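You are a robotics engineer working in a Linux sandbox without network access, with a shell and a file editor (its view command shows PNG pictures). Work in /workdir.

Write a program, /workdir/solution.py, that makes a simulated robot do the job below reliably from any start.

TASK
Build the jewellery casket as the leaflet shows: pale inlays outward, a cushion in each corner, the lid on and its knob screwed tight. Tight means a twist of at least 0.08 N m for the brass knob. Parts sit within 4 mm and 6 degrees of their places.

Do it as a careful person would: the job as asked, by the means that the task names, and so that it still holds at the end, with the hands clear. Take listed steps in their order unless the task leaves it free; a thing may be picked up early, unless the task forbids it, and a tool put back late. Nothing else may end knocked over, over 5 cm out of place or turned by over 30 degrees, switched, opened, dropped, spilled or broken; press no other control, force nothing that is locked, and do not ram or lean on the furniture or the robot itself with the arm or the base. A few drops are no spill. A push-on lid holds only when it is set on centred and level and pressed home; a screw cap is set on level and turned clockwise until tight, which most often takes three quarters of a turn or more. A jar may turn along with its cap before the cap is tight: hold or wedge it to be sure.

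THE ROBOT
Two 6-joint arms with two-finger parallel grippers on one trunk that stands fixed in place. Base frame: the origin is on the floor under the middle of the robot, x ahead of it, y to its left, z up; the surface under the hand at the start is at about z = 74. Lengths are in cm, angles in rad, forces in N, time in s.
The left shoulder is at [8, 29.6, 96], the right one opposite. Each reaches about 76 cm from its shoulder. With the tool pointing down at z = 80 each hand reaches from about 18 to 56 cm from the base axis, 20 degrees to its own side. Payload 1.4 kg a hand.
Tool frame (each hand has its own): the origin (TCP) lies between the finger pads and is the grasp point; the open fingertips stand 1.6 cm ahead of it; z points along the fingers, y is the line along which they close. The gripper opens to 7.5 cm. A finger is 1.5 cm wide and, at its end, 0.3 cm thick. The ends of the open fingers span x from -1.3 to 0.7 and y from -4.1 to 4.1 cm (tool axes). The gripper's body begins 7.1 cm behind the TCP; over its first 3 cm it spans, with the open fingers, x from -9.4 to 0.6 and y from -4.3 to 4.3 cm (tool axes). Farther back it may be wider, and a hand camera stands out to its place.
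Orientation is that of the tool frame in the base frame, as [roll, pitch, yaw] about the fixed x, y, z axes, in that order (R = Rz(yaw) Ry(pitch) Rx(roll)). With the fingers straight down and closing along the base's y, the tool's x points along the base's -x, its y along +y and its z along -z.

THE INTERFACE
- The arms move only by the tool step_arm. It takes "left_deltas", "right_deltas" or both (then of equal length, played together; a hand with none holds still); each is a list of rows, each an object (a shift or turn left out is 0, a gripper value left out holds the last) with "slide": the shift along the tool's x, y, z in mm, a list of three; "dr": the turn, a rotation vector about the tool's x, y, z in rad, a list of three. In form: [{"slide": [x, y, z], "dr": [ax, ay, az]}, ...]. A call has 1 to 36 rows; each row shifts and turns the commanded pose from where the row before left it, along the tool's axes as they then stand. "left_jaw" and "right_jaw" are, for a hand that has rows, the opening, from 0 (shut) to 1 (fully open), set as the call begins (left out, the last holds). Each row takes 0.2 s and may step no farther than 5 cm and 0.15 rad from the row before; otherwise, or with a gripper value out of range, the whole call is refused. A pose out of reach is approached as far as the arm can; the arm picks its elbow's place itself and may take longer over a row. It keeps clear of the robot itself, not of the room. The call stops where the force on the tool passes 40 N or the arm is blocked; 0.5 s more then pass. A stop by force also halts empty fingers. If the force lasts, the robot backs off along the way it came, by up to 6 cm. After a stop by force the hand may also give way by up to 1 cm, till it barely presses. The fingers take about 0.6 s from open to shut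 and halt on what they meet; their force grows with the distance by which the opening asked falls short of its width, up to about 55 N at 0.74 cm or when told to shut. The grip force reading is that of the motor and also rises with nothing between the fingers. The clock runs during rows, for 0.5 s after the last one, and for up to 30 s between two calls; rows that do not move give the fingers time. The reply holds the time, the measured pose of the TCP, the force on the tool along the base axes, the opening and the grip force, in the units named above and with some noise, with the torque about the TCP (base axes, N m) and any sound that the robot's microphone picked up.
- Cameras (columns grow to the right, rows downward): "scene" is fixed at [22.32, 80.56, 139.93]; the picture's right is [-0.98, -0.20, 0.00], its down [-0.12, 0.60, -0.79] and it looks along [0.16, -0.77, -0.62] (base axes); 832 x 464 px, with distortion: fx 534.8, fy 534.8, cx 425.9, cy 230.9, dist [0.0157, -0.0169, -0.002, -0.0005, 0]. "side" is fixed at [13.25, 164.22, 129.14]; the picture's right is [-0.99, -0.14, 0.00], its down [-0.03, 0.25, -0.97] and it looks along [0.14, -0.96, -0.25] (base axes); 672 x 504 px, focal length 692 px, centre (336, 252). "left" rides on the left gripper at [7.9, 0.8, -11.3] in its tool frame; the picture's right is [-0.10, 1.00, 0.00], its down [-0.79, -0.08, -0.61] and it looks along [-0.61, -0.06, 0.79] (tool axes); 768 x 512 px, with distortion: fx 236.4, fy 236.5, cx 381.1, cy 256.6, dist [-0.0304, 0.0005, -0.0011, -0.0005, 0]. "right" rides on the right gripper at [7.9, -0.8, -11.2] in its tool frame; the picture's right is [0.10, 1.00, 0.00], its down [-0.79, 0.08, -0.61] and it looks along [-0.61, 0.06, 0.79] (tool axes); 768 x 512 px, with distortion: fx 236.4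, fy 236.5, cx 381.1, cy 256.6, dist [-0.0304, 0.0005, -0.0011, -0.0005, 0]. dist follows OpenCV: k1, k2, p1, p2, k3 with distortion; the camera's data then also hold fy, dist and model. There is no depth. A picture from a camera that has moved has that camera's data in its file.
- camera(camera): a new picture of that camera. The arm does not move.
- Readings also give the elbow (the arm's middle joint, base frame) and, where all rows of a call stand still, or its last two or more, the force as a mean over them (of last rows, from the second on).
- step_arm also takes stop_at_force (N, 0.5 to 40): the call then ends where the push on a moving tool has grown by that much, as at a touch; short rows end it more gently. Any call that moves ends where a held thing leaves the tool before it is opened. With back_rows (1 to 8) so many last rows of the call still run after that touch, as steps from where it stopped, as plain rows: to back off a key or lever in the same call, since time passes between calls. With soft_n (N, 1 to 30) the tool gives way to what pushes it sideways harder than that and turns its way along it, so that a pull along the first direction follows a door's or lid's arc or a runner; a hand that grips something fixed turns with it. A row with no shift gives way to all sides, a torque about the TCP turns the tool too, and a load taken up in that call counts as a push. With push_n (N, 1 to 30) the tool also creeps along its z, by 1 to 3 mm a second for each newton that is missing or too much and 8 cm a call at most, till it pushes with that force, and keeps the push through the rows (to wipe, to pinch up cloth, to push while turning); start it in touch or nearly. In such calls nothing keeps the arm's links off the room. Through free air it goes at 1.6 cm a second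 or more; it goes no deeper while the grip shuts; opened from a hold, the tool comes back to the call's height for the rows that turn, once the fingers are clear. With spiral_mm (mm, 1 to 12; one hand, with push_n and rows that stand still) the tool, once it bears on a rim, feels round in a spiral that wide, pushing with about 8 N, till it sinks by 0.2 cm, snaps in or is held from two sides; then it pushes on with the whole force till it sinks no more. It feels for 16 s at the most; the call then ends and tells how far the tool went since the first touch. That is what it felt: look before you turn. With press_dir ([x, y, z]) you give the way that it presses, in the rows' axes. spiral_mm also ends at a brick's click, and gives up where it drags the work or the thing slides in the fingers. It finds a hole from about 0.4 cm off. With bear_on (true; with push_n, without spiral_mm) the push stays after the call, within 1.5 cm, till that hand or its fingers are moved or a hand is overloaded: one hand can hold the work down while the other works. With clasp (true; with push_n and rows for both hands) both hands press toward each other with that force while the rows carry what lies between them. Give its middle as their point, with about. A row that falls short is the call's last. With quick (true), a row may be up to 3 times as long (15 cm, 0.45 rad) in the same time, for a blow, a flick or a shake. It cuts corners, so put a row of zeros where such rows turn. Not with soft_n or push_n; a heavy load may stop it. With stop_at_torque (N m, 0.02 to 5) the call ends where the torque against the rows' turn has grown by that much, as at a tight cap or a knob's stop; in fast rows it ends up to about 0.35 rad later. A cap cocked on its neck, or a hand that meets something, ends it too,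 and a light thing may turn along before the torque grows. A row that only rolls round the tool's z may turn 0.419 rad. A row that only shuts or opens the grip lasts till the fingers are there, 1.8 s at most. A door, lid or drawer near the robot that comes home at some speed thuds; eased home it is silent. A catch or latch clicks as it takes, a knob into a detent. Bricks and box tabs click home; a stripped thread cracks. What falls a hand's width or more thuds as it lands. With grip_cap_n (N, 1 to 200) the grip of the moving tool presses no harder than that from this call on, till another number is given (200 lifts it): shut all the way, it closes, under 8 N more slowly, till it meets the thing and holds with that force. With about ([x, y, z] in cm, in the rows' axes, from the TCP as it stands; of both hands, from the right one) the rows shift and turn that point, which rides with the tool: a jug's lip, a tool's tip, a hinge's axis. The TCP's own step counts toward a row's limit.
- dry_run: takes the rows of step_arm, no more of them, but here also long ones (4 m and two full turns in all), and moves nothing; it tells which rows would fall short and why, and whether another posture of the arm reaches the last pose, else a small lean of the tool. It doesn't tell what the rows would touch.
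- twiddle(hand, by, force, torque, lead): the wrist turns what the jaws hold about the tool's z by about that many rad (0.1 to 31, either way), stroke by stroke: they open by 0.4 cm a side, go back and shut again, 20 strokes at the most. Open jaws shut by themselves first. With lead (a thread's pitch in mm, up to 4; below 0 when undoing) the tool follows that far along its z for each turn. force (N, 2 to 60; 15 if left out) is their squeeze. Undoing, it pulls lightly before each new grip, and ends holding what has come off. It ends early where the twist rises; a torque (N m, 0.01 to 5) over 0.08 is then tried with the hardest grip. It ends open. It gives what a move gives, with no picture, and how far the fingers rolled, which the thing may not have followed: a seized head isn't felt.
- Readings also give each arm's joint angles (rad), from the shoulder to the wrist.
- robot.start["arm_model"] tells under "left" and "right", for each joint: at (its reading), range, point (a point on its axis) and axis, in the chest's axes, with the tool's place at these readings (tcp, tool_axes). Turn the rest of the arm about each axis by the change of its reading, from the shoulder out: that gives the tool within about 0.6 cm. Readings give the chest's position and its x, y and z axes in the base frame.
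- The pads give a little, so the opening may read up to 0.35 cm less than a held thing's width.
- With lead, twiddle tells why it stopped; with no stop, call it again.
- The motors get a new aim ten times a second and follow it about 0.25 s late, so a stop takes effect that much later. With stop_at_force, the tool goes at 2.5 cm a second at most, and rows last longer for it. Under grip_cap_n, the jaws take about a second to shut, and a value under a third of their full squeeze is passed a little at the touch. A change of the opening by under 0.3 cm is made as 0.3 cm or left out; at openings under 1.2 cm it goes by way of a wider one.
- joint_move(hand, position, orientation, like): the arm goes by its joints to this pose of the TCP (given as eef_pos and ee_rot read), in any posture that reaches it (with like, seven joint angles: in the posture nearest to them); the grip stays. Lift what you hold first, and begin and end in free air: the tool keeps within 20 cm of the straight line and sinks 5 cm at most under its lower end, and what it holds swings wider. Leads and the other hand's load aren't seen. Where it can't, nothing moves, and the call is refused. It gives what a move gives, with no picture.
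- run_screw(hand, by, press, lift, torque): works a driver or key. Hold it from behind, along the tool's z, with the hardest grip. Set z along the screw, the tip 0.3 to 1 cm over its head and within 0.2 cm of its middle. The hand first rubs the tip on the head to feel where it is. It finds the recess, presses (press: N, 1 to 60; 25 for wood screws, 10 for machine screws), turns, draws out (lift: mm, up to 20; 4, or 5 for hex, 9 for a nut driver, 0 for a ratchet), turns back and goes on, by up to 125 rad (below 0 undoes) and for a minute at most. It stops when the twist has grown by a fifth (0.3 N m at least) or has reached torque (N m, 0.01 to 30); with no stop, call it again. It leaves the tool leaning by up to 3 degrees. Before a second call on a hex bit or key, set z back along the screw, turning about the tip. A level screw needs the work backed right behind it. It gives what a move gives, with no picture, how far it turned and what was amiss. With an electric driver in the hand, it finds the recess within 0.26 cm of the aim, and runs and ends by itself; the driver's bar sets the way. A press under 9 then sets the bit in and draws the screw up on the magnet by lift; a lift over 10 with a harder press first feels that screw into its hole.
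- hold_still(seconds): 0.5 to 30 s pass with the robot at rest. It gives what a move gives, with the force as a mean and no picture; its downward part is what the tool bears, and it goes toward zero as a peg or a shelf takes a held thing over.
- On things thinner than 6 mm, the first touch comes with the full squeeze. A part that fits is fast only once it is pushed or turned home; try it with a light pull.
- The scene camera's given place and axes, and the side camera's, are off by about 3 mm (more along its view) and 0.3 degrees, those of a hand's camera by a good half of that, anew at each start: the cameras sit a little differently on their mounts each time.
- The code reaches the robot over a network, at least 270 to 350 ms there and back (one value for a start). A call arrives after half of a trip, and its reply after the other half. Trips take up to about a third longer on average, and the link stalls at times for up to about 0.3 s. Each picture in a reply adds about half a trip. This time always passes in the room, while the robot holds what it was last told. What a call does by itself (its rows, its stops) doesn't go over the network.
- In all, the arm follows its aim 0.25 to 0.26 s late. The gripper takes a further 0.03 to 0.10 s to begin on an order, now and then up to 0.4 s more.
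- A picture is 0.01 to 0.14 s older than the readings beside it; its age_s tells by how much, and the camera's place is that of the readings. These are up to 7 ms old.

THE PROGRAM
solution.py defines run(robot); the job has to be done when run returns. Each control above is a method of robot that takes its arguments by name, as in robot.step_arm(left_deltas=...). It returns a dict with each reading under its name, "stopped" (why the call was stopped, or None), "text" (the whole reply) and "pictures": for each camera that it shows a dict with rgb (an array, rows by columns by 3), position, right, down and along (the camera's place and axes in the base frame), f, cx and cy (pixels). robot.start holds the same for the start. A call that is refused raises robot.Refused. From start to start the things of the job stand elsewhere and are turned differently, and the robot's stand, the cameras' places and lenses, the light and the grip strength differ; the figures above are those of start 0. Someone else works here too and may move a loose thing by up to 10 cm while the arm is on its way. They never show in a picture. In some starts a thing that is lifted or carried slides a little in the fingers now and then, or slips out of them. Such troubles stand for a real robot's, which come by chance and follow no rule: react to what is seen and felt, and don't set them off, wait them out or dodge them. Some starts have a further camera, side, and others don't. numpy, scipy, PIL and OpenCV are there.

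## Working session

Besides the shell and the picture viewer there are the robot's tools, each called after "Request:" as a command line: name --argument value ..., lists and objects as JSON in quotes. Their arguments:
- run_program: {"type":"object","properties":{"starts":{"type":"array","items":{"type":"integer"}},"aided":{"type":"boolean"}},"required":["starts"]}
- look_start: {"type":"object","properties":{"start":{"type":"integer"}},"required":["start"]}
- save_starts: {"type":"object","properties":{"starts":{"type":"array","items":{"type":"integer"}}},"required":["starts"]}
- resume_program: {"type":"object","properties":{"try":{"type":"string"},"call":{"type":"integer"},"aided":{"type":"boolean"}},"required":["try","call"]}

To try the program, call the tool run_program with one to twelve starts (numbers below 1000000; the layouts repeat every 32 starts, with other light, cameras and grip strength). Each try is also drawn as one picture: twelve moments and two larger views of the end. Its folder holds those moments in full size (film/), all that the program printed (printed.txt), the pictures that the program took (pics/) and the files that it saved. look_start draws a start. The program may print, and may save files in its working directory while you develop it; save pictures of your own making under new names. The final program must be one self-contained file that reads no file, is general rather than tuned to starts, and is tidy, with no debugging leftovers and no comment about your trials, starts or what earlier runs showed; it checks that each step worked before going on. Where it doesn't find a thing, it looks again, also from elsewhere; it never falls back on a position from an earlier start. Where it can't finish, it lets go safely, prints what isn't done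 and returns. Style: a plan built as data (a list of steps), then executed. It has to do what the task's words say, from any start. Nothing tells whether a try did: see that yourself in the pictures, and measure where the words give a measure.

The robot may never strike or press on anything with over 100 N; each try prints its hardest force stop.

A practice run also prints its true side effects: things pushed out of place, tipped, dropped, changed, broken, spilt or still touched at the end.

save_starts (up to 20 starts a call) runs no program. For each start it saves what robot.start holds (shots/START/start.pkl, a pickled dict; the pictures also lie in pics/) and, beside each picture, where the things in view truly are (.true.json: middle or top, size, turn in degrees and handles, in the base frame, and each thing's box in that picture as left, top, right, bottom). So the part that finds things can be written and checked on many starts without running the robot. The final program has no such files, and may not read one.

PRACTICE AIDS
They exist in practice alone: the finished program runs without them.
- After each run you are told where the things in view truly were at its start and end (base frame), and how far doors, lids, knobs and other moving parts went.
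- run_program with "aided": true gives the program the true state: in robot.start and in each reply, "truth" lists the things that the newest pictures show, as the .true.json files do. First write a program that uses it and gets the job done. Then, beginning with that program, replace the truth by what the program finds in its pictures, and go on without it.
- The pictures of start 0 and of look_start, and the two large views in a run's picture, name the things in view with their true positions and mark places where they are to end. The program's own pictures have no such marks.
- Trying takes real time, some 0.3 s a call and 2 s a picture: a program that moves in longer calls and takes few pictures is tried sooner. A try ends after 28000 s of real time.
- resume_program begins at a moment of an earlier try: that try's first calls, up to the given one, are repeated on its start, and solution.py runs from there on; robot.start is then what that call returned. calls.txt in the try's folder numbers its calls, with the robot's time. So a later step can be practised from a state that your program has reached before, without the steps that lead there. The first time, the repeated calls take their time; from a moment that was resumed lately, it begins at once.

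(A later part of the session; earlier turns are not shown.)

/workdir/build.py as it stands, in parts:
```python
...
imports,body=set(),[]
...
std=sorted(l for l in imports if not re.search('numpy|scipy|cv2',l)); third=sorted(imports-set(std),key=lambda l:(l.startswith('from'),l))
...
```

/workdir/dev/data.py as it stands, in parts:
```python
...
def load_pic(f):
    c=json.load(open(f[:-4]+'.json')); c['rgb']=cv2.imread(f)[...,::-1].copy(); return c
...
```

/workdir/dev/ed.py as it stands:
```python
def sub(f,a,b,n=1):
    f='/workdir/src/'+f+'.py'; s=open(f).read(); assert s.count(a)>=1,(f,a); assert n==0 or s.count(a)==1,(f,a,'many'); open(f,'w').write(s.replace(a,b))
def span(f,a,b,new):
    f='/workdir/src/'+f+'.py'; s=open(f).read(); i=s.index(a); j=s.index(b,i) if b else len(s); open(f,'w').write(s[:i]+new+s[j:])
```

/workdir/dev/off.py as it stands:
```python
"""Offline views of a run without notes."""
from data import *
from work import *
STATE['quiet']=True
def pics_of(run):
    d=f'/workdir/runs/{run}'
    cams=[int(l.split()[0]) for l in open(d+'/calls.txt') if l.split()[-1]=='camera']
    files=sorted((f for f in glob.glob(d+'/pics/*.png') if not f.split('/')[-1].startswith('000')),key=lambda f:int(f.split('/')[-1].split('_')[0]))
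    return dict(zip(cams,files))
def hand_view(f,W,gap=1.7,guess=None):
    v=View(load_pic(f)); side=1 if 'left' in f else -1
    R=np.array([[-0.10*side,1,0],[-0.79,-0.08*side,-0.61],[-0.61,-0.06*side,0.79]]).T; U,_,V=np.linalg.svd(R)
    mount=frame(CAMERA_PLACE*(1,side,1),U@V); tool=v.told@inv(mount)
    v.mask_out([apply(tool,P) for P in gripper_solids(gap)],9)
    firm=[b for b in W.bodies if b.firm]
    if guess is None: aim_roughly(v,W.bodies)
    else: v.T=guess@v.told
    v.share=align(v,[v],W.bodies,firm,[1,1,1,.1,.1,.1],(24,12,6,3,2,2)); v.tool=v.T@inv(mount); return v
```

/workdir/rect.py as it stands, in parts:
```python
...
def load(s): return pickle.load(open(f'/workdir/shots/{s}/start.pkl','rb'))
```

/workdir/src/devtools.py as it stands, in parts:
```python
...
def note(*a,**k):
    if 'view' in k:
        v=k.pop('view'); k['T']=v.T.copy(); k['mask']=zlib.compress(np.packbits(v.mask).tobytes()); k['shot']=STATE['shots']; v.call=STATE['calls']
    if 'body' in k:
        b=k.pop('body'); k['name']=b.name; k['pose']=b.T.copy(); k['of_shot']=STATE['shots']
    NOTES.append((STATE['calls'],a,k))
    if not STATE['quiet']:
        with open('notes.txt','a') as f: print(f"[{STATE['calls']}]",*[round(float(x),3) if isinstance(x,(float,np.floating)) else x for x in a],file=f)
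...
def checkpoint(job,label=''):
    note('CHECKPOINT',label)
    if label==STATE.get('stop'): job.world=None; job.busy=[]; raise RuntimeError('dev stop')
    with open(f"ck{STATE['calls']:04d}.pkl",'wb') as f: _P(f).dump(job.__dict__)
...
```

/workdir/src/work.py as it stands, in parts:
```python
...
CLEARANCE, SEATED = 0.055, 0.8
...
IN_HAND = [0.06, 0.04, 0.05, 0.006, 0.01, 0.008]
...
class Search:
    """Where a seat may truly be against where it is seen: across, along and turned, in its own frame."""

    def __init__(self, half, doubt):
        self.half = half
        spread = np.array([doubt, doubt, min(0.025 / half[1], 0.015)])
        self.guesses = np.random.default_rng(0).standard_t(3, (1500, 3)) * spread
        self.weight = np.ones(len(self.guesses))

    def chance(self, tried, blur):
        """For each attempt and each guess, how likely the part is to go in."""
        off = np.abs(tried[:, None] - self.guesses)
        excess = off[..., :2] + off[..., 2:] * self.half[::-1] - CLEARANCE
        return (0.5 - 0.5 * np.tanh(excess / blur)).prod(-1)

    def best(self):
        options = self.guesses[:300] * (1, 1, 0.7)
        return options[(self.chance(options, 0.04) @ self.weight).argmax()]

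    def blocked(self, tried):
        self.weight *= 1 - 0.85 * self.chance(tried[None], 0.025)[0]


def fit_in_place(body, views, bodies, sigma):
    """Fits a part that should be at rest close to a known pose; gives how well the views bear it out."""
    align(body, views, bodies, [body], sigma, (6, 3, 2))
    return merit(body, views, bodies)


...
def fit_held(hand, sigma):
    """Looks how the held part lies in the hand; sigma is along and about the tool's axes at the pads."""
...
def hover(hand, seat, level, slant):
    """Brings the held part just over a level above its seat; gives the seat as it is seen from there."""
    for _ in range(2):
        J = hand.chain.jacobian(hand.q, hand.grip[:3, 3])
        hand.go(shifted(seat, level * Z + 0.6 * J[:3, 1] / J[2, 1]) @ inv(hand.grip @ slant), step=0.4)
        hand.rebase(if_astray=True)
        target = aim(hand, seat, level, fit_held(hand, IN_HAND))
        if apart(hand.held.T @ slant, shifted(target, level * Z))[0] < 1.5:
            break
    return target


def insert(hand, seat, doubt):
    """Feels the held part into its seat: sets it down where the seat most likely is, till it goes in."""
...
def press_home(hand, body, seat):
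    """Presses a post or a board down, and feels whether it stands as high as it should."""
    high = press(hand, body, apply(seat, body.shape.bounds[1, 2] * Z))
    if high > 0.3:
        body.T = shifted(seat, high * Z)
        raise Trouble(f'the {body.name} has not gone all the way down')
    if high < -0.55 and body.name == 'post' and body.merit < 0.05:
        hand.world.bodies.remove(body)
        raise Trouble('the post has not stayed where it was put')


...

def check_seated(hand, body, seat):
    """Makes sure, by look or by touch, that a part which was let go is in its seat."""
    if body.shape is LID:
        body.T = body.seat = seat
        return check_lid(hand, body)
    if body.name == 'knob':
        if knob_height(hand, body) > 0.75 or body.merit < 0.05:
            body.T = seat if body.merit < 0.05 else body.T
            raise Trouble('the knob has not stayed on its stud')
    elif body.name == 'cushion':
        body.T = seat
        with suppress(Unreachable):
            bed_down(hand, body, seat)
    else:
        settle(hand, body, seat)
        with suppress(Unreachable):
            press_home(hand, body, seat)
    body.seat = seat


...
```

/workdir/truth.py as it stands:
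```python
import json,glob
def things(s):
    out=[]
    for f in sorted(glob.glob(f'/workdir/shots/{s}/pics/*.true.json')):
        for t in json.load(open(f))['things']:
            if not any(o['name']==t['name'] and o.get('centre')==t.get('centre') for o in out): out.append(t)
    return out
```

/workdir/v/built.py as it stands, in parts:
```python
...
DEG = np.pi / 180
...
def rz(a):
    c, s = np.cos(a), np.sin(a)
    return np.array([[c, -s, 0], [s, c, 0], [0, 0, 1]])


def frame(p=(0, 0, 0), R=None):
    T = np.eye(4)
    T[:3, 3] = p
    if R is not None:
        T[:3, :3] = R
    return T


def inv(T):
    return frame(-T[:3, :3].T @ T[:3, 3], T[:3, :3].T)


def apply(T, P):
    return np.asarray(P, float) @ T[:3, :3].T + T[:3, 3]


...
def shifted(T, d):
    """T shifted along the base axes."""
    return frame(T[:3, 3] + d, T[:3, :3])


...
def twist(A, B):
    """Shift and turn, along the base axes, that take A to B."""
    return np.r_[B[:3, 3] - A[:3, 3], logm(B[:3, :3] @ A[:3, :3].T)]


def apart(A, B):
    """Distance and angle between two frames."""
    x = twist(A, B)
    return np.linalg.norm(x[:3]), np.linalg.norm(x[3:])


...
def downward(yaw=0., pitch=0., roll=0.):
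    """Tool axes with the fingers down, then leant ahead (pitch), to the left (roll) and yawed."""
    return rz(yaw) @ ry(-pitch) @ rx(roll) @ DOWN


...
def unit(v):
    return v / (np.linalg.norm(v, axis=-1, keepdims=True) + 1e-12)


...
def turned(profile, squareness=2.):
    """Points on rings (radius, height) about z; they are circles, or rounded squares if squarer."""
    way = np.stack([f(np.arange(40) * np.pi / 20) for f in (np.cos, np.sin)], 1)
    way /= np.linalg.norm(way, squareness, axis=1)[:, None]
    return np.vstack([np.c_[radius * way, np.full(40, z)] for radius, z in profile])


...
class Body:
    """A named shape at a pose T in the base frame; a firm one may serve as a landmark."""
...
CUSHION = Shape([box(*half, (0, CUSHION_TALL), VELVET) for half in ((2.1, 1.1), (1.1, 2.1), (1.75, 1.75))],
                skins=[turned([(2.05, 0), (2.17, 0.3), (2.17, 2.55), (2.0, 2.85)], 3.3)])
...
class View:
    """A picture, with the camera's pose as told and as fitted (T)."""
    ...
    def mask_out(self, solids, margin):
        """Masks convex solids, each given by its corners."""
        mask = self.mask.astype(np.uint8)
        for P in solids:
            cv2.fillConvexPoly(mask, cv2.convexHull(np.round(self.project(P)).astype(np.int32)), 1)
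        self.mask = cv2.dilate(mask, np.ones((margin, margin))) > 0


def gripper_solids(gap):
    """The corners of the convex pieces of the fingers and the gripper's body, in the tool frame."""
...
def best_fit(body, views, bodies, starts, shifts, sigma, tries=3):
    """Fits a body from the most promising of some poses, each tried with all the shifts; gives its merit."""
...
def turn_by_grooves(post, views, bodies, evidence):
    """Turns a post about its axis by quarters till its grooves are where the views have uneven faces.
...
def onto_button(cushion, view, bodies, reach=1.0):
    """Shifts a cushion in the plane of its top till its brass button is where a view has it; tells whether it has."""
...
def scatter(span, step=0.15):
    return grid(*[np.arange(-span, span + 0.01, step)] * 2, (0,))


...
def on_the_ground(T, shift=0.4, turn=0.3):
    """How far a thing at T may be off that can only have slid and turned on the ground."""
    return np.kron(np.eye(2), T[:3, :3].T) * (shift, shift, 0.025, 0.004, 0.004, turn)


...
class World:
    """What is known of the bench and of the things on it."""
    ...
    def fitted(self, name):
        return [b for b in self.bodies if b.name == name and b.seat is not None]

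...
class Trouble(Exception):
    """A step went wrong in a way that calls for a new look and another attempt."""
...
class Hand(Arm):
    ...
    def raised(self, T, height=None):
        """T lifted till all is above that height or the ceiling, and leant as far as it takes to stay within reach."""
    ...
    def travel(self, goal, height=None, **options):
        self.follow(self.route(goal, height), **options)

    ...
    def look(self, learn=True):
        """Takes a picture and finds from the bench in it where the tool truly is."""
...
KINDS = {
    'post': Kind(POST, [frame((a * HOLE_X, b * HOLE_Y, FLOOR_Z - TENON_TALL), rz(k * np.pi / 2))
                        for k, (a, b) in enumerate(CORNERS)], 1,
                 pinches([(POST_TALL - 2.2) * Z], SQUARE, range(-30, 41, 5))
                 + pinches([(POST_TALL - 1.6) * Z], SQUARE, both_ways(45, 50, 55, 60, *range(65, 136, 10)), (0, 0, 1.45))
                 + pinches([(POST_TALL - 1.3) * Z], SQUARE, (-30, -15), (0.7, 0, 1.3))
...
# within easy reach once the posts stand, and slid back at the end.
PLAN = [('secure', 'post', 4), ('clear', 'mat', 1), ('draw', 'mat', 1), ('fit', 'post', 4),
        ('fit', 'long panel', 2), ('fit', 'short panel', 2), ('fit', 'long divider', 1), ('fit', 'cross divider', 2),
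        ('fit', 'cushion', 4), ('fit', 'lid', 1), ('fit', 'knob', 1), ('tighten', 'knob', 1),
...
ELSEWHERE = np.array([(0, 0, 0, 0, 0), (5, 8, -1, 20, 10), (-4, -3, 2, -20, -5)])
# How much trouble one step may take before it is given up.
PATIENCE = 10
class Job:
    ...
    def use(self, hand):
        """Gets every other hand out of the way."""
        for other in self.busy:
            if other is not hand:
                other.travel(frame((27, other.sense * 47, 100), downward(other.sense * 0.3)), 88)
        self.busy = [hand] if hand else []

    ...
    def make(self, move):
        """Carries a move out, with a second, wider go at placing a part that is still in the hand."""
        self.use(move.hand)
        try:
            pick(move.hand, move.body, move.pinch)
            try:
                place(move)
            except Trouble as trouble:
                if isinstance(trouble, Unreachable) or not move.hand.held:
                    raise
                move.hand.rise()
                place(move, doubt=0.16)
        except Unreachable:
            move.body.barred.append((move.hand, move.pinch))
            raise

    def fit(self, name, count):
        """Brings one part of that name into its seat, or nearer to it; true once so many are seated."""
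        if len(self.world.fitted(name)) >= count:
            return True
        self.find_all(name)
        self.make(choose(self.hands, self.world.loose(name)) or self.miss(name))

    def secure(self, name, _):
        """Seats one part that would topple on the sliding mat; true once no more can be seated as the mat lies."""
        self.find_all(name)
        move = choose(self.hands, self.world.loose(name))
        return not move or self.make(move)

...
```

```bash
cd /workdir && sed -n 1,16p src/see.py && sed -n 86,272p src/see.py
```

```text
from functools import cached_property
import cv2
from kit import *

# ---------------------------------------------------------------- fitting the model to pictures

# Slices through a finger in the tool frame: z, least x, greatest x, inner y, outer y.
FINGER = np.array([(1.6, -0.5, 0.7, 0.0, 0.3), (0.0, -2.0, 0.8, 0.07, 0.87), (-2.0, -4.0, 0.85, 0.16, 1.66),
                   (-4.3, -8.5, 1.0, 0.26, 2.76), (-6.9, -9.2, 0.7, 0.3, 2.8)])
# The outline that a hand's camera sees of a wide open finger: up the pad's far edge, round the tip and down its back.
FINGER_OUTLINE = np.array([(-4, 3.95, -2), (-0.5, 3.73, 1.56), (0.6, 3.8, 1.56), (0.6, 4.06, 1.56), (0.6, 4.33, -0.15),
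                           (0.6, 4.68, -1.6)])


class View:
    """A picture, with the camera's pose as told and as fitted (T)."""
        solids += [np.vstack(pair) for pair in zip(rings, rings[1:])]
    return solids


def tone(colour):
    """Log brightness and red-green balance: what edges are told by."""
    level = np.log(colour + 12)
    return np.stack([level.mean(-1), 2.5 * (level[..., 1] - level[..., 0])], -1)


def outline(view, skins):
    """Evenly spread points and directions along the outline that convex skins have in a view."""
    points, directions = [], []
    hulls = [P[cv2.convexHull(view.project(P).astype(np.float32), returnPoints=False)[:, 0]] for P in skins]
    for P in hulls:
        D = np.roll(P, -1, 0) - P
        ends = np.r_[0, np.cumsum(np.linalg.norm(D, axis=1))]
        at = np.interp(np.arange(0.1, ends[-1], 0.3 / len(skins)), ends, np.arange(len(ends)))
        i = at.astype(int)
        rim = P[i] + (at - i)[:, None] * D[i]
        others = [view.project(other).astype(np.float32) for other in hulls if other is not P]
        free = [all(cv2.pointPolygonTest(other, uv, False) < 0 for other in others) for uv in view.project(rim).tolist()]
        points.append(rim[free])
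        directions.append(unit(D[i])[free])
    return np.vstack(points), np.vstack(directions)


def visible_edges(view, bodies, wanted, room=2.0):
    """Edge points of the wanted bodies that show a clean step, with their normals and that step."""
    rounded = bool(wanted[0].shape.skins)
    if rounded:
        P, D = outline(view, [apply(wanted[0].T, skin) for skin in wanted[0].shape.skins])
        bodies = [b for b in bodies if b is not wanted[0]]
    else:
        P = np.vstack([apply(b.T, b.shape.P) for b in wanted])
        D = np.vstack([b.shape.D @ b.T[:3, :3].T for b in wanted])
    eye = view.T[:3, 3]
    i = np.flatnonzero(view.shows(P))
    rays = P[i] - eye
    i = i[cast(bodies, eye, rays)[0] > 1 - (0.3 if rounded else 0.03) / np.linalg.norm(rays, axis=1)]
    uv = view.project(P[i])
    normal = unit(view.project(P[i] + 0.01 * D[i]) - uv)[:, ::-1] * (1, -1)
    if wanted[0].shape is KNOB:
        return P[i], normal, np.tile((-0.4, 0.), (len(i), 1))
    probes = uv[:, None] + np.array([-room, -0.25, 0.25, room])[:, None] * normal[:, None]
    _, mat, _, N = cast(bodies, eye, view.rays(probes.reshape(-1, 2)))
    mat, N = mat.reshape(-1, 4), N.reshape(-1, 4, 3)
    if rounded:
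        mat[:, :2], N[:, :2] = wanted[0].shape.mat[0], 0.5 * Z
    even = ((mat[:, ::2] == mat[:, 1::2]) & (np.abs(N[:, ::2] - N[:, 1::2]).sum(2) < 0.3)).all(1)
    shade = tone(COLOURS[mat[:, 1:3]] * (0.55 + 0.45 * N[:, 1:3, 2:].clip(-0.5, 1)))
    step = shade[:, 1] - shade[:, 0]
    ok = even & (np.linalg.norm(step, axis=1) > 0.2) & ((mat != UNKNOWN).all(1) | (not wanted[0].firm))
    return P[i][ok], normal[ok], step[ok]


def finger_edges(view):
    """Edge points of both open fingers, with their normals and steps, for a view posed in the tool frame."""
    sides = list(zip(FINGER_OUTLINE, FINGER_OUTLINE[1:], (12, 4, 2, 8, 7)))
    P = np.vstack([np.linspace(a, b, n + 2)[1:-1] for a, b, n in sides])
    D = np.vstack([np.tile(unit(b - a), (n, 1)) for a, b, n in sides])
    P, D = np.vstack([P, P * (1, -1, 1)]), np.vstack([D, D * (-1, 1, -1)])
    return P, unit(view.project(P + 0.01 * D) - view.project(P))[:, ::-1] * (1, -1), np.tile((0.6, 0.), (len(P), 1))


def find_edges(view, P, normal, step, reach):
    """Searches along each normal for the expected step; gives its pixel and a weight."""
    def profile(at, offsets):
        line = at[:, None] + offsets[:, None] * normal[:, None]
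        return sum(view.sample(line + a * normal[:, None, ::-1] * (-1, 1)) for a in (-1.2, 0, 1.2)) / 3

    if not len(P):
        return np.zeros((0, 2)), np.zeros(0)
    pitch, k = (0.5, 3) if reach < 9 else (1.0, 2)
    n = round(reach / pitch) + k + 1
    offsets, at = np.arange(-n, n + 1) * pitch, view.project(P)
    tones = tone(profile(at, offsets))
    rise, e = tones[:, 2 * k:] - tones[:, :-2 * k], unit(step)[:, None]
    score = (rise * e).sum(2) - 0.4 * np.abs(rise[..., 0] * e[..., 1] - rise[..., 1] * e[..., 0])
    offsets, peak = offsets[k:-k], np.zeros(score.shape, bool)
    peak[:, 1:-1] = (score[:, 1:-1] >= score[:, :-2]) & (score[:, 1:-1] > score[:, 2:])
    worth = np.minimum(score / np.linalg.norm(step, axis=1)[:, None], 1) * np.exp(-0.5 * (offsets / reach) ** 2)
    worth = np.where(peak & (score > 0.12), worth, 0)
    at, worth = at + offsets[worth.argmax(1), None] * normal, worth.max(1)
    near = np.arange(-5, 6) * 0.5
    for _ in range(2 if reach < 9 else 0):
        c = profile(at, near)
        w = np.maximum((np.diff(c, axis=1) * (c[:, 8] - c[:, 2])[:, None]).sum(2), 0) ** 2 * np.hanning(12)[1:-1]
        at = at + ((w * (near[1:] - 0.25)).sum(1) / (w.sum(1) + 1e-9))[:, None] * normal
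    return at, np.where(worth > 0.2, np.minimum(1.5 * worth, 1), 0)


def tones_across(view, body, P, normal, shifts):
    """For each shift of a body's edge points, the tones at two pixels on either side of each."""
    line = view.project(P + shifts[:, None])[:, :, None] + np.array([-2, -1, 1, 2])[:, None] * normal[:, None]
    image = view.yellowness if body.shape is KNOB else view.colours
    return tone(view.sample(line.reshape(len(shifts), -1, 2), image)).reshape(len(shifts), -1, 4, 2)


def align_brass(knob, views, bodies, root, prior):
    """Shifts the knob till its outline best parts yellow from less yellow; root weighs its way from the prior."""
    for step in (0.1, 0.03):
        shifts = grid(*[np.arange(-4, 5) * step] * 3)
        total = -0.3 * ((apply(inv(prior), knob.T[:3, 3] + shifts) @ root[:, :3].T) ** 2).sum(1)
        for view in views:
            P, normal, _ = visible_edges(view, bodies, [knob])
            if len(P):
                level = tones_across(view, knob, P, normal, shifts)[..., 0]
                total += (level @ (0.5, 0.5, -0.5, -0.5)).clip(-0.3, 0.45).sum(1)
        knob.T = shifted(knob.T, shifts[total.argmax()])


def align(thing, views, bodies, wanted, sigma, reaches):
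    """Moves thing (a view, or the one wanted body) till the wanted edges lie on those in the views.

    sigma is how far it may move along and about its own axes: six numbers, a root of their covariance,
    or a function that gives either for a pose. Gives the share of edge points that match, and how many do.
    """
    prior = thing.T
    sigma = sigma(prior) if callable(sigma) else sigma
    root = np.linalg.inv(np.diag(sigma) if np.ndim(sigma) == 1 else sigma)
    if wanted[0].shape is KNOB:
        return align_brass(thing, views, bodies, root, prior)
    return align_edges(thing, views, lambda view: visible_edges(view, bodies, wanted), root, reaches, prior)


def align_edges(thing, views, edges, root, reaches, prior):
    """Does the work of align, given a function that tells the edges that a view should show."""
    def misses(T):
        out = []
        for view, (P, normal, at) in zip(views, found):
            to_camera = inv(T) if thing is view else inv(view.T) @ T @ inv(start)
            out.append(((view.pixels(apply(to_camera, P)) - at) * normal).sum(1))
        return np.concatenate(out)

    for reach in reaches:
        start, found, weight = thing.T, [], []
        for view in views:
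            P, normal, step = edges(view)
            at, w = find_edges(view, P, normal, step, reach)
            found.append((P, normal, at))
            weight.append(w)
        weight = np.concatenate([[], *weight])
        if weight.sum() < 4:
            return 0., 0
        for scale in (reach / 2, reach / 3, reach / 5, max(reach / 8, 0.4)):
            r = misses(thing.T)
            J = np.stack([(misses(moved(thing.T, 1e-4 * d)) - r) / 1e-4 for d in np.eye(6)], 1)
            w = weight / (1 + (r / scale) ** 2) ** 2 / max(scale, 0.7) ** 2
            off = twist(np.eye(4), inv(prior) @ thing.T)
            thing.T = moved(thing.T, -np.linalg.solve(J.T @ (J * w[:, None]) + root.T @ root,
                                                      J.T @ (w * r) + root.T @ root @ off))
    matched = (np.abs(misses(thing.T)) < 1) & (weight > 0)
    return matched.mean(), matched.sum()


def agreement(body, views, bodies, shifts=np.zeros((1, 3))):
    """For each shift, how many more of a body's edge points the views bear out than not; and how many they show."""
    total, count = np.zeros(len(shifts)), 0
    for view in views:
        P, normal, step = visible_edges(view, bodies, [body], 1.5)
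        if len(P):
            tones = tones_across(view, body, P, normal, shifts)
            rise = ((tones[:, :, 2:] - tones[:, :, :2]) * unit(step)[:, None]).sum(3).max(2)
            total += (np.clip(rise / (0.6 * np.linalg.norm(step, axis=1).clip(0, 0.6)), -0.3, 1) - 0.45).sum(1)
            count += len(P)
    return total, count


def merit(body, views, bodies):
    """About 0.3 for a body that is where the views show it, and below zero for one that is not."""
    score, count = agreement(body, views, bodies)
    return score[0] / (count + 20)


def best_fit(body, views, bodies, starts, shifts, sigma, tries=3):
    """Fits a body from the most promising of some poses, each tried with all the shifts; gives its merit."""
    tried, fits = [], []
    for body.T in starts:
        scores, _ = agreement(body, views, bodies, shifts)
        tried.append((scores.max(), shifted(body.T, shifts[scores.argmax()])))
    for _, body.T in sorted(tried, key=lambda fit: -fit[0])[:tries]:
        align(body, views, bodies, [body], sigma, (5, 3, 2))
        fits.append((agreement(body, views, bodies)[0], body.T))
    body.T = max(fits, key=lambda fit: fit[0])[1]
    return merit(body, views, bodies)
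```

```bash
cd /workdir/dev && cat > t_tmp.py <<'E'
from data import *
rows=[]
for d in sorted(glob.glob('/workdir/runs/03[0-9]_*')):
    if not os.path.exists(d+'/log.pkl'): continue
    N=pickle.load(open(d+'/log.pkl','rb'))['notes']; cur=[]
    for i,(c,a,k) in enumerate(N):
        if a[0]=='insert': cur=[]
        if a[0]=='look': eye=k['T'][:3,3]
        if a[0]=='landed' and isinstance(a[1],str) and k.get('name')=='post':
            s=k['pose'][:3,:3].T@unit(k['pose'][:3,3]-eye); cur.append(a[4]); sl=s[:2]/abs(s[2])
        if a[0]=='sunk' and k.get('name')=='post' and a[2]<6 and cur:
            u=unit(sl); ok=cur[-1]; zs=[x[2] for x in cur[:-1]]
            rows.append((d[-9:],c,len(cur),np.linalg.norm(sl),ok[:2]@u,np.cross(np.r_[u,0],np.r_[ok[:2],0])[2],np.median(zs) if zs else np.nan)); cur=[]
A=np.array([r[2:] for r in rows]); print(len(A))
for r in sorted(rows,key=lambda r:-r[3]):
    if r[2]>2: print(r[0],r[1],'n',r[2],'slope %.2f along %.1f across %.1f z %.1f'%r[3:])
for lo,hi in((0,.4),(.4,.7),(.7,1.1),(1.1,9)):
    s=A[(A[:,1]>lo)&(A[:,1]<=hi)]; print(lo,hi,len(s),'n',s[:,0].mean().round(1),'along',s[:,2].mean().round(2),s[:,2].std().round(2),'across',s[:,3].mean().round(2),s[:,3].std().round(2))
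E
python t_tmp.py
```

```text
178
start5008 137 n 7 slope 2.21 along 2.2 across 0.5 z -0.3
start2020 232 n 20 slope 1.67 along 1.4 across 1.8 z -0.2
start3033 372 n 3 slope 1.47 along 0.8 across 0.1 z -0.2
start5012 415 n 3 slope 1.39 along 0.1 across -0.0 z -0.4
start2026 271 n 3 slope 1.21 along -0.5 across 0.8 z -0.3
_start153 252 n 6 slope 1.20 along 1.5 across -0.6 z -1.2
start5021 309 n 5 slope 1.04 along 0.1 across 0.6 z 1.7
start5020 157 n 5 slope 1.03 along 0.4 across 0.0 z -0.2
start5014 118 n 6 slope 1.03 along 1.0 across -0.4 z -1.1
start2026 215 n 6 slope 0.92 along 0.3 across 0.5 z 0.2
start2016 481 n 24 slope 0.91 along -0.3 across 1.6 z -0.6
_start132 97 n 5 slope 0.89 along 0.9 across -0.5 z -0.7
start3015 159 n 3 slope 0.88 along 0.1 across -0.4 z -0.3
start2020 1369 n 5 slope 0.79 along -0.4 across 0.8 z 1.5
start2020 1281 n 30 slope 0.78 along -0.4 across 0.9 z 1.7
_start138 295 n 5 slope 0.78 along 0.3 across -0.7 z -0.8
start3016 166 n 5 slope 0.69 along -0.1 across -0.0 z -0.7
start2025 290 n 4 slope 0.58 along 1.0 across 0.4 z -1.4
start2025 826 n 24 slope 0.58 along 0.9 across 1.8 z -1.3
start4017 180 n 3 slope 0.58 along 0.2 across -0.7 z -1.1
start2023 408 n 3 slope 0.57 along -0.7 across 0.2 z 1.6
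start2016 123 n 7 slope 0.57 along -1.1 across 1.3 z -1.1
_start142 515 n 3 slope 0.56 along 0.6 across -0.1 z -1.7
start4024 195 n 3 slope 0.50 along -1.2 across 0.1 z 0.0
start3014 248 n 4 slope 0.49 along -0.0 across 0.5 z -1.1
start3014 296 n 3 slope 0.48 along 0.1 across -0.2 z -0.5
start2016 799 n 30 slope 0.34 along -2.1 across 2.9 z 0.4
start5010 236 n 4 slope 0.19 along 0.2 across -0.4 z -0.0
0 0.4 15 n 3.5 along -0.14 0.68 across 0.06 0.89
0.4 0.7 66 n 2.0 along -0.19 0.53 across -0.01 0.53
0.7 1.1 63 n 2.6 along 0.07 0.51 across -0.1 0.59
1.1 9 34 n 2.3 along 0.39 0.57 across 0.21 0.59
```

```bash
cd /workdir && cp -r src v/src_bak_2130 && cd dev && cat > e_tmp.py <<'E'
from ed import *
sub('work','''    """Where a seat may truly be against where it is seen: across, along and turned, in its own frame."""

    def __init__(self, half, doubt):
        self.half = half
        spread = np.array([doubt, doubt, min(0.025 / half[1], 0.015)])
        self.guesses = np.random.default_rng(0).standard_t(3, (1500, 3)) * spread
        self.weight = np.ones(len(self.guesses))
''','''    """Where a seat may truly be against where it is seen: across, along and turned, in its own frame.

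    An error in height shifts it along the line of sight, which runs so far sideways for each unit that it falls.
    """

    def __init__(self, half, doubt, run):
        draws = np.random.default_rng(0).standard_t(3, (1500, 4))
        self.guesses = draws[:, :3] * (doubt, doubt, min(0.025 / half[1], 0.015))
        self.guesses[:, :2] += (0.02 + 0.75 * doubt * draws[:, 3:]) * run
        self.half, self.weight = half, np.ones(len(draws))
''')
sub('work','''    fit_held(hand, IN_HAND)
    search, bias, target, misfits = Search(half, doubt), np.zeros(3), None, 0
''','''    sight = -apply(inv(shifted(seat, level * Z)), fit_held(hand, IN_HAND)[0].T[:3, 3] - 1.6 * Z)
    search = Search(half, doubt, sight[:2] / -sight[2] * (body.name == 'post'))
    bias, target, misfits = np.zeros(3), None, 0
''')
E
python e_tmp.py && cat > srch.py <<'E'
import sys; sys.path.insert(0,'/workdir/src')
import numpy as np, work
from work import Search, CLEARANCE
half=np.full(2,0.43)
def trial(doubts,run,true,rng,n=20):
    for go in range(2):
        s=Search(half,doubts[go],run)
        for a in range(n):
            w=s.best(); landed=w+rng.normal(size=3)*(0.045,0.045,0.002); seen=landed+rng.normal(size=3)*(0.015,0.015,0.001)
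            off=np.abs(landed-true)
            if (off[:2]+off[2]*half[::-1]<CLEARANCE).all(): return go*n+a+1
            s.blocked(seen)
    return 99
u=np.array([.8,.6])
for doubts,slope in (((.045,.16),0),((.045,.16),1.66),((.045,.12),1.66),((.045,.1),1.66),((.045,.12),.7),((.045,.16),.7)):
    out=[]
    for r,along in ((0.04,0),(0.1,0),(0.18,0),(0.05,.15),(0.05,.25),(0.05,.35)):
        rng=np.random.default_rng(1); res=[]
        for k in range(12):
            a=rng.uniform(0,6.28); res.append(trial(doubts,slope*u,np.r_[r*np.array([np.cos(a),np.sin(a)])+along*u,0],rng))
        res=np.array(res); out.append('r%.1f a%.1f: med %2d f %2d'%(r*10,along*10,np.median(res),(res==99).sum()))
    print(doubts,slope,' | '.join(out),flush=True)
E
time python srch.py
```

```text
(0.045, 0.16) 0 r0.4 a0.0: med  2 f  0 | r1.0 a0.0: med  4 f  0 | r1.8 a0.0: med 28 f  4 | r0.5 a1.5: med 21 f  1 | r0.5 a2.5: med 69 f  6 | r0.5 a3.5: med 99 f 11
(0.045, 0.16) 1.66 r0.4 a0.0: med  1 f  0 | r1.0 a0.0: med  6 f  0 | r1.8 a0.0: med 13 f  4 | r0.5 a1.5: med  4 f  0 | r0.5 a2.5: med 20 f  2 | r0.5 a3.5: med 99 f  7
(0.045, 0.12) 1.66 r0.4 a0.0: med  1 f  0 | r1.0 a0.0: med  6 f  0 | r1.8 a0.0: med 13 f  1 | r0.5 a1.5: med  4 f  0 | r0.5 a2.5: med 19 f  1 | r0.5 a3.5: med 99 f  7
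(0.045, 0.1) 1.66 r0.4 a0.0: med  1 f  0 | r1.0 a0.0: med  6 f  0 | r1.8 a0.0: med 30 f  3 | r0.5 a1.5: med  4 f  0 | r0.5 a2.5: med 21 f  2 | r0.5 a3.5: med 99 f  8
(0.045, 0.12) 0.7 r0.4 a0.0: med  2 f  0 | r1.0 a0.0: med  8 f  1 | r1.8 a0.0: med 33 f  3 | r0.5 a1.5: med  9 f  0 | r0.5 a2.5: med 67 f  6 | r0.5 a3.5: med 99 f 11
(0.045, 0.16) 0.7 r0.4 a0.0: med  2 f  0 | r1.0 a0.0: med  8 f  0 | r1.8 a0.0: med 21 f  2 | r0.5 a1.5: med 13 f  0 | r0.5 a2.5: med 31 f  3 | r0.5 a3.5: med 99 f 10
real	2m33.223s
user	2m8.993s
sys	0m23.504s
```

```bash
cd /workdir/dev && cat > e_tmp.py <<'E'
from ed import *
sub('work',"(0.02 + 0.75 * doubt * draws[:, 3:]) * run","doubt * (0.45 + 0.75 * draws[:, 3:]) * run")
sub('job',"doubt=0.16","doubt=0.12")
sub('work','''    if high < -0.55 and body.name == 'post' and body.merit < 0.05:
        hand.world.bodies.remove(body)
        raise Trouble('the post has not stayed where it was put')
''','''    if high < -0.55 and body.merit < 0.1:
        hand.world.bodies.remove(body)
        raise Trouble(f'the {body.name} has not stayed where it was put')
''')
sub('job','''PLAN = [('secure', 'post', 4), ('clear', 'mat', 1), ('draw', 'mat', 1), ('fit', 'post', 4),
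''','''PLAN = [('secure', 'post', 4), ('clear', 'mat', 1), ('draw', 'mat', 1), ('fit', 'post', 4), ('review', 'post', 4),
''')
sub('job','''# How much trouble one step''','''# Where a hand looks down on the seated posts from: x, y from the base.
OVER_THE_BASE = [(-1, 0), (3, 2), (8, -2)]
# How much trouble one step''')
sub('job','''    def secure(self, name, _):''','''    def review(self, name, count):
        """Looks from above whether the posts face each other with their grooves; true if so, else it seats them anew."""
        if not self.fit(name, count):
            return False
        checkpoint(self, 'review')  # dev
        world, hand, views = self.world, self.hands[0], []
        self.use(hand)
        for x, y in OVER_THE_BASE:
            with suppress(Unreachable):
                hand.travel(hand.raised(frame(world.S[:3, 3] + (x, y, 86), downward())), jaw=1.5)
                views.append(hand.look())
        for post in world.fitted(name):
            check_grooves(world, post, [view for view in views if view.sure])
        return len(world.fitted(name)) == count

    def secure(self, name, _):''')
sub('work','''def check_seated(hand, body, seat):''','''def check_grooves(world, post, views):
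    """Counts a seated post as loose if the views show it turned."""
    post.T = post.seat
    worth = fit_in_place(post, views, world.bodies, on_the_ground(post.seat, 0.05, 0.02))
    if worth > 0:
        for v in views: T = post.T; turn_by_grooves(post, [v], world.bodies, np.zeros(3)); note('  one view', (post.T[:3, :3] @ post.grooves) @ T[:3, :3]); post.T = T  # dev
        turn_by_grooves(post, views, world.bodies, post.T[:3, :3] @ (-0.4, -0.4, 0))
    note('reviewed', worth, post.grooves, apart(post.T, post.seat)[1] / DEG)  # dev
    if apart(post.T, post.seat)[1] > 1:
        post.seat = None


def check_seated(hand, body, seat):''')
E
python e_tmp.py && cat > t_tmp.py <<'E'
from off import *
D=pickle.load(open('../v/cy.pkl','rb'))
def built_world(S):
    W=World(S); W.bodies=[b for b in W.bodies if b.name in('table','bench','platform','lid')]
    for n in ('post','long panel','short panel','long divider','cross divider'):
        for s in KINDS[n].seats: b=Body(n,KINDS[n].shape,S@s); b.seat=b.T; W.bodies.append(b)
    return W
for d in D:
    if d['st']==6037: continue
    W=built_world(d['S']); f,T,tool=d['after']; v=View(load_pic(f)); v.T=T; v.mask_out([apply(tool,P) for P in gripper_solids(0)],9)
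    b=Body('cushion',CUSHION,d['seat']); B=W.bodies+[b]; ok=onto_button(b,v,B,0.7); T0=b.T
    m=best_fit(b,[v],B,[T0@frame(R=rz(a*DEG)) for a in range(-40,41,8)],scatter(0.15),[.15,.15,.01,.003,.003,.3],3)
    tw=twist(d['seat'],b.T)*MM
    print(d['st'],d['call'],ok,'true %.1f est %.1f'%(d['true'],(tw[5]+45)%90-45),'merit %.2f'%m,tw[:2].round(1),'btn',(twist(d['seat'],T0)*MM)[:2].round(1),'elev %.0f'%(np.arcsin(unit(T[:3,3]-apply(d['seat'],2.8*Z))[2])/DEG))
E
time python t_tmp.py
```

```text
6017 694 True true 2.6 est 3.1 merit 0.27 [ 1. -1.] btn [-1.2 -2. ] elev 51
6017 734 True true -0.4 est -34.1 merit 0.19 [-2.1 -1.9] btn [-0.6 -3.4] elev 60
6017 774 True true -2.4 est 2.4 merit 0.29 [-3.1 -1.8] btn [-3.6 -1.8] elev 52
6017 813 True true 4.6 est 11.1 merit 0.19 [0.1 0.7] btn [-1.5 -0.7] elev 68
6019 699 True true 0.5 est -4.4 merit 0.21 [-1.5 -0.4] btn [-0.2  1. ] elev 59
6019 739 True true -0.5 est -14.6 merit 0.27 [-2.4 -3. ] btn [-2.1 -3.1] elev 51
6019 776 True true -0.5 est -2.9 merit 0.27 [-2.5  0.4] btn [-3.8 -0.6] elev 53
6019 814 True true -0.5 est -1.8 merit 0.19 [ 0.2 -2.2] btn [-1.7 -2.4] elev 60
6024 674 True true nan est 17.5 merit 0.22 [-1.5  0.6] btn [-3.  -0.9] elev 50
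6024 723 True true nan est 37.1 merit 0.14 [-1.  -1.2] btn [ 0.6 -2.6] elev 59
6024 769 True true -4.4 est -2.7 merit 0.17 [-2.5  1. ] btn [-3.7  1.1] elev 51
6024 810 True true nan est -39.2 merit 0.03 [-1.7 -0.2] btn [-3.3 -1.6] elev 67
6027 763 True true 0.2 est -25.3 merit 0.15 [-4.2 -1.5] btn [-2.7 -2.9] elev 52
6027 802 True true 0.2 est 28.5 merit 0.24 [-3.4 -0.4] btn [-1.6  0.9] elev 59
6027 841 True true -2.8 est -0.4 merit 0.16 [-0.5 -2.5] btn [-2.1 -2.3] elev 60
6027 878 True true 3.2 est 7.5 merit 0.29 [1.8 1.1] btn [ 1.1 -0.3] elev 51
6040 1218 True true -2.5 est 26.4 merit 0.05 [-2.6  1.3] btn [-1.2  2.9] elev 68
6040 1347 True true 2.5 est 9.6 merit 0.10 [-0.4  1.1] btn [-1.9  0.4] elev 57
6040 1384 True true -0.5 est 33.4 merit 0.05 [0.1 1. ] btn [-3.4  2.6] elev 67
6040 1421 True true -1.5 est -1.6 merit 0.07 [-2.8  1.3] btn [-4.1 -0.1] elev 67
6041 708 True true -16.3 est -14.4 merit 0.18 [1.5 0.5] btn [-0.3  0.3] elev 46
6041 758 True true 0.7 est -5.8 merit 0.11 [-2.2 -0.9] btn [-3.5  0.4] elev 68
6041 802 True true 5.7 est 7.7 merit 0.26 [-1.4 -1.5] btn [-1.8 -2. ] elev 51
6041 860 True true -1.3 est -0.5 merit 0.21 [-0.2 -0.8] btn [-1.9  1. ] elev 68
6047 676 True true -0.8 est 1.1 merit 0.29 [-2.3  0.2] btn [-2.4  2.1] elev 60
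6047 716 True true -0.8 est -19.0 merit 0.24 [-0.   1.7] btn [-0.1  0.1] elev 52
6047 752 True true -1.8 est 17.6 merit 0.28 [-3.4 -2.6] btn [-3.8 -2.2] elev 52
6047 790 True true -1.8 est 7.9 merit 0.14 [-1.5 -3.1] btn [-3.3 -3. ] elev 60
real	0m4.714s
user	0m4.773s
sys	0m0.075s
```

```bash
cd /workdir && sed -n 1,200p src/arm.py; sed -n '700,733p' runs/041_start6041/calls.txt | tr '\n' ';'; python -c "
import json;d=json.load(open('shots/25/pics/000_scene.true.json'));print([t for t in (d if isinstance(d,list) else d['things']) if 'cush' in t['name']][:1])"
```

```text
from contextlib import suppress
from geom import *

# ---------------------------------------------------------------- the arms

# How far each joint's command leads its reading while it turns up, and while it turns down (rad).
LEAD_UP = np.array([0.008, 0.023, 0.0135, 0.0115, 0.0115, 0.014])
LEAD_DOWN = np.array([-0.008, -0.031, -0.018, -0.012, -0.011, -0.014])
STIFFNESS = np.array([8000, 8000, 8000, 1000, 1000, 1000])
BACKLASH = np.array([0.0033, 0.001, 0.001, 0.001, 0.003, 0.0015])
PLAY = BACKLASH * (1, 0, 0, 0, 1, 1)
# How much each call adds to the doubt about where the command stands; at 1 it has gone astray.
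DRIFT = 1 / 60
# The joints that are nudged; a jolt of the command turns each by a share of what it has beyond its bite.
LIGHT = np.array([0, 3, 4, 5])
BITE, JOLT_SHARE = np.array([0.018, 0.018, 0.021, 0.015]), np.array([0.48, 0.42, 0.36, 0.42])


class Chain:
    """Closed-form kinematics of one arm: swing, shoulder, elbow, wrist pitch, wrist lean and roll."""

    def __init__(self, model, chest):
        points, axes = np.array(model['point']) + chest, np.array(model['axis'])
        tool = frame(np.array(model['tcp']) + chest, np.array(model['tool_axes']).T)
        wrist = points[5] + axes[5] * ((points[6] - points[5]) @ axes[5])
        self.base = np.r_[points[0, :2], points[1, 2]]
        self.offset = np.linalg.norm((points[1] - points[0])[:2])
        self.links = np.linalg.norm(np.diff([points[1], points[3], points[4], wrist], axis=0), axis=1)
        self.wrist = apply(inv(tool), wrist)
        self.q0, self.at = self.inverse(tool), np.delete(model['at'], 2)
        self.sign = np.sign((self.joints(self.q0)[1] * np.delete(axes, 2, 0)).sum(1))
        span = np.delete(model['range'], 2, 0) - self.at[:, None]
        self.limits = np.sort(self.q0[:, None] + self.sign[:, None] * span, 1)

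    def joints(self, q):
        """A point on each joint's axis, those axes, and the tool's pose."""
        swing, pitch = rz(q[0]), np.cumsum(q[1:4])
        steps = np.stack([self.links * np.sin(pitch), np.zeros(3), self.links * np.cos(pitch)], 1)
        points = self.base + np.cumsum(np.vstack([self.offset * X, steps]), 0) @ swing.T
        hand = swing @ ry(pitch[2] - np.pi)
        R = hand @ rx(q[4]) @ DOWN @ rz(q[5])
        return (np.vstack([self.base, points, points[3]]), np.array([Z, *[swing[:, 1]] * 3, hand[:, 0], R[:, 2]]),
                frame(points[3] - R @ self.wrist, R))

    def forward(self, q):
        return self.joints(q)[2]

    def jacobian(self, q, point=(0, 0, 0)):
        points, axes, T = self.joints(q)
        return np.hstack([np.cross(axes, apply(T, point) - points), axes]).T

    def inverse(self, T):
        """Joints for a pose; beyond reach the elbow's angle comes out negative."""
        wrist = apply(T, self.wrist) - self.base
        swing = np.arctan2(wrist[1], wrist[0])
        M = rz(-swing) @ T[:3, :3]
        pitch, lean = np.arctan2(M[0, 2], M[2, 2]) % (2 * np.pi), np.arcsin(np.clip(M[1, 2], -1, 1))
        upper, fore, last = self.links
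        out = np.hypot(*wrist[:2]) - self.offset - last * np.sin(pitch)
        up = wrist[2] - last * np.cos(pitch)
        bend = (out * out + up * up - upper ** 2 - fore ** 2) / (2 * upper * fore)
        elbow = np.arccos(max(bend, -1)) if bend <= 1 else -np.sqrt(2 * (bend - 1))
        shoulder = np.arctan2(out, up) - np.arctan2(fore * np.sin(elbow), upper + fore * np.cos(elbow))
        roll = heading((ry(pitch - np.pi) @ rx(lean) @ DOWN).T @ M)
        return np.array([swing, shoulder, elbow, pitch - shoulder - elbow, lean, roll])


class Calibration:
    """Learns from the hand's camera where the tool truly is for given joint readings."""

    # Joint offsets, tool shift, stand shift, backlash, sag, stand tilt, joint gains.
    SIGMA = np.repeat([0.05, 1.0, 0.7, 0.001, 0.01, 0.005, 0.01], [6, 3, 3, 6, 5, 2, 6])
    WEIGHT = np.repeat([12., 250.], 3)
    TYPICAL = np.array([0, 0.8, 1.3, 1.0, 0, 0])

    def __init__(self, chain):
        self.chain, self.theta = chain, np.zeros(len(self.SIGMA))
        self.sights, self.latest = [], None

    def features(self, q, slack):
        J, T, pitch = self.chain.jacobian(q), self.chain.forward(q), np.sin(np.cumsum(q[1:4]))
        ahead, aside, _ = T[:3, 2] @ rz(q[0])
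        sag = J[:, [1, 1, 2, 3, 4]] * (pitch[0], pitch[1], pitch[1], 0.3 * pitch[2] + 0.7 * ahead, aside)
        T = twisted(T, -J @ (slack * PLAY))
        return T, np.hstack([J, np.vstack([T[:3, :3], np.zeros((3, 3))]), np.eye(6)[:, :3], J * slack, sag,
                             np.eye(6)[:, 3:5], J * (q - self.TYPICAL)]) * self.SIGMA

    def tool(self, q, slack):
        T, F = self.features(q, slack)
        error = F @ self.theta
        if self.latest is not None:
            where, rest = self.latest
            distance, angle = apart(where, T)
            error = error + rest * np.exp(-(distance / 12) ** 2 - (angle / 0.5) ** 2)
        return twisted(T, error)

    def learn(self, q, slack, true):
        T, F = self.features(q, slack)
        error = twist(T, true)
        self.sights = [s for s in self.sights if (np.array(apart(s[0], T)) > (1.0, 0.1)).any()]
        self.sights.append((T, F * self.WEIGHT[:, None], error * self.WEIGHT))
        A, y = np.vstack([s[1] for s in self.sights]), np.concatenate([s[2] for s in self.sights])
        self.theta = np.linalg.solve(A.T @ A + np.eye(A.shape[1]), A.T @ y)
        self.latest = T, error - F @ self.theta


class Arm:
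    """One arm: keeps track of its command and moves the tool by its true pose."""

    def __init__(self, robot, side):
        self.robot, self.side = robot, side
        self.chain = Chain(robot.start['arm_model'][side], np.array(robot.start['chest position']))
        self.calibration = Calibration(self.chain)
        self.q, self.slack, self.load = self.chain.q0, np.zeros(6), np.zeros(3)
        self.take(robot.start)
        self.command, self.aim, self.drift = self.q, self.chain.forward(self.q), 0

    def take(self, reply):
        """Reads a reply: the position is steady, the angles are not, so the two are blended."""
        side, self.reply = self.side, reply
        self.read = frame(reply[side + '_eef_pos'], Rotation.from_euler('xyz', reply[side + '_ee_rot']).as_matrix())
        chain = self.chain
        q = chain.q0 + chain.sign * (np.delete(reply[side + '_joint angles'], 2) - chain.at)
        weight = np.repeat([1 / 0.006, 1 / 0.001], 3)
        A = np.vstack([chain.jacobian(q) * weight[:, None], np.eye(6) / 0.001])
        miss = np.r_[twist(chain.forward(q), self.read) * weight, np.zeros(6)]
        self.turn_to(q + np.linalg.lstsq(A, miss, rcond=None)[0])
        self.gap, self.squeeze = reply[side + '_finger_gap'], reply[side + '_finger_force']
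        self.force = np.array(reply[side + '_contact_force'])

    def turn_to(self, q):
        self.q, self.slack = q, np.clip(self.slack + (q - self.q) / BACKLASH, -1, 1)

    @property
    def tool(self):
        return self.calibration.tool(self.q, self.slack)

    def joints_for(self, T, slack=None, rounds=4):
        """The joint readings at which the tool truly is at T."""
        slack, q = self.slack if slack is None else slack, self.chain.inverse(T)
        for _ in range(rounds):
            q = self.chain.inverse(self.chain.forward(q) @ inv(self.calibration.tool(q, slack)) @ T)
        return q

    def effort(self, q, point, force):
        """How far the command must be ahead for a point of the tool to push with that force."""
        return force @ self.chain.jacobian(q, point)[:3] / STIFFNESS

    def lead(self, q, way):
        """How far the command must be ahead for each joint to turn that way; way 0 is at ease."""
        load = np.ones(6)
        load[1] = np.hypot(*(apply(self.chain.forward(q), self.chain.wrist) - self.chain.base)[:2]) / 45
        friction = load * ((LEAD_UP + LEAD_DOWN) + (LEAD_UP - LEAD_DOWN) * np.clip(way, -1, 1)) / 2
        return friction + self.effort(q, (0, 0, 1.2), self.load)

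    def rows(self, commands, step=4.8, turn=0.145):
        """The rows that take the tool's command through joint commands, and the pose where they leave it.

        The controller rounds each row, so the next one makes up for that.
        """
        rows, last = [], self.aim
        for q in commands:
            for T in between(last, self.chain.forward(q), step, turn):
                x = twist(np.eye(4), inv(last) @ T)
                x = np.r_[x[:3].round(2), x[3:].round(3)] * (np.abs(x).max() > 0.006 or np.abs(x[3:]).max() > 0.0006)
                rows.append({'slide': (10 * x[:3]).tolist(), 'dr': x[3:].tolist()})
                last = moved(last, x)
        return rows, last

    def permits(self, commands):
        """Whether the controller would play these commands in full."""
        rows, _ = self.rows(commands[::-1 - len(commands) // 36][::-1], 400, 7)
        return 'fall short' not in self.robot.dry_run(**{self.side + '_deltas': rows})['text']

    def send(self, commands, jaw=None, **options):
        """Plays joint commands; tells why they were cut short, if they were."""
        rows, aim = self.rows(commands)
        if jaw is not None:
            options[self.side + '_jaw'] = float(np.clip(jaw / 7.5, 0, 1))
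        for i in range(0, len(rows), 36):
            self.take(self.robot.step_arm(**{self.side + '_deltas': rows[i:i + 36]}, **options))
            self.drift += DRIFT
            if self.reply['stopped'] or 'out of reach' in self.reply['text']:
                self.command, self.aim, self.drift = self.q, self.chain.forward(self.q), 1
                return self.reply['stopped'] or 'out of reach'
        self.command, self.aim = commands[-1], aim
        return None

    def rebase(self, if_astray=False):
        """Makes the command known again, which a stop or many calls leave in doubt; to be done in free air."""
        if if_astray and self.drift < 1:
            return
        q = self.q + self.lead(self.q, 0)
        T = self.chain.forward(q)
        with suppress(self.robot.Refused):
            self.take(self.robot.joint_move(hand=self.side, position=T[:3, 3].tolist(),
                                            orientation=Rotation.from_matrix(T[:3, :3]).as_euler('xyz').tolist(),
                                            like=self.reply[self.side + '_joint angles']))
            note('rebase', (self.q + self.lead(self.q, 0) - q) * 1e3)  # dev
            self.command, self.aim, self.drift = q, T, 0
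700 1188.5 s camera;701 1189.2 s camera;702 1190.2 s dry_run;703 1194.7 s step_arm;704 1195.0 s camera;705 1195.7 s camera;706 1198.4 s step_arm;707 1198.8 s camera;708 1199.5 s camera;709 1201.2 s step_arm;710 1202.5 s step_arm;711 1203.8 s step_arm;712 1205.2 s step_arm;713 1206.4 s step_arm;714 1207.9 s step_arm;715 1209.2 s step_arm;716 1210.4 s step_arm;717 1211.7 s step_arm;718 1213.0 s step_arm;719 1214.3 s step_arm;720 1215.6 s step_arm;721 1216.9 s step_arm;722 1219.1 s step_arm;723 1220.2 s step_arm;724 1222.1 s step_arm;725 1222.5 s dry_run;726 1224.8 s step_arm;727 1228.6 s step_arm;728 1228.9 s camera;729 1229.7 s dry_run;730 1234.5 s step_arm;731 1234.9 s camera;732 1235.6 s dry_run;733 1238.1 s step_arm;[{'name': 'red velvet cushion', 'centre': [37.3, -8.5, 75.9], 'size': [4.3, 4.3, 2.8], 'yaw': 102.0, 'tilt': 16, 'foot_top_z': [73.9, 78.0], 'box': [502, 220, 527, 247]}]
```

Request:
save_starts --starts '[6041]'

```text
shots/6041: start.pkl, pics/000_scene.true.json, pics/000_right.true.json, pics/000_left.true.json, pics/000_side.true.json
```

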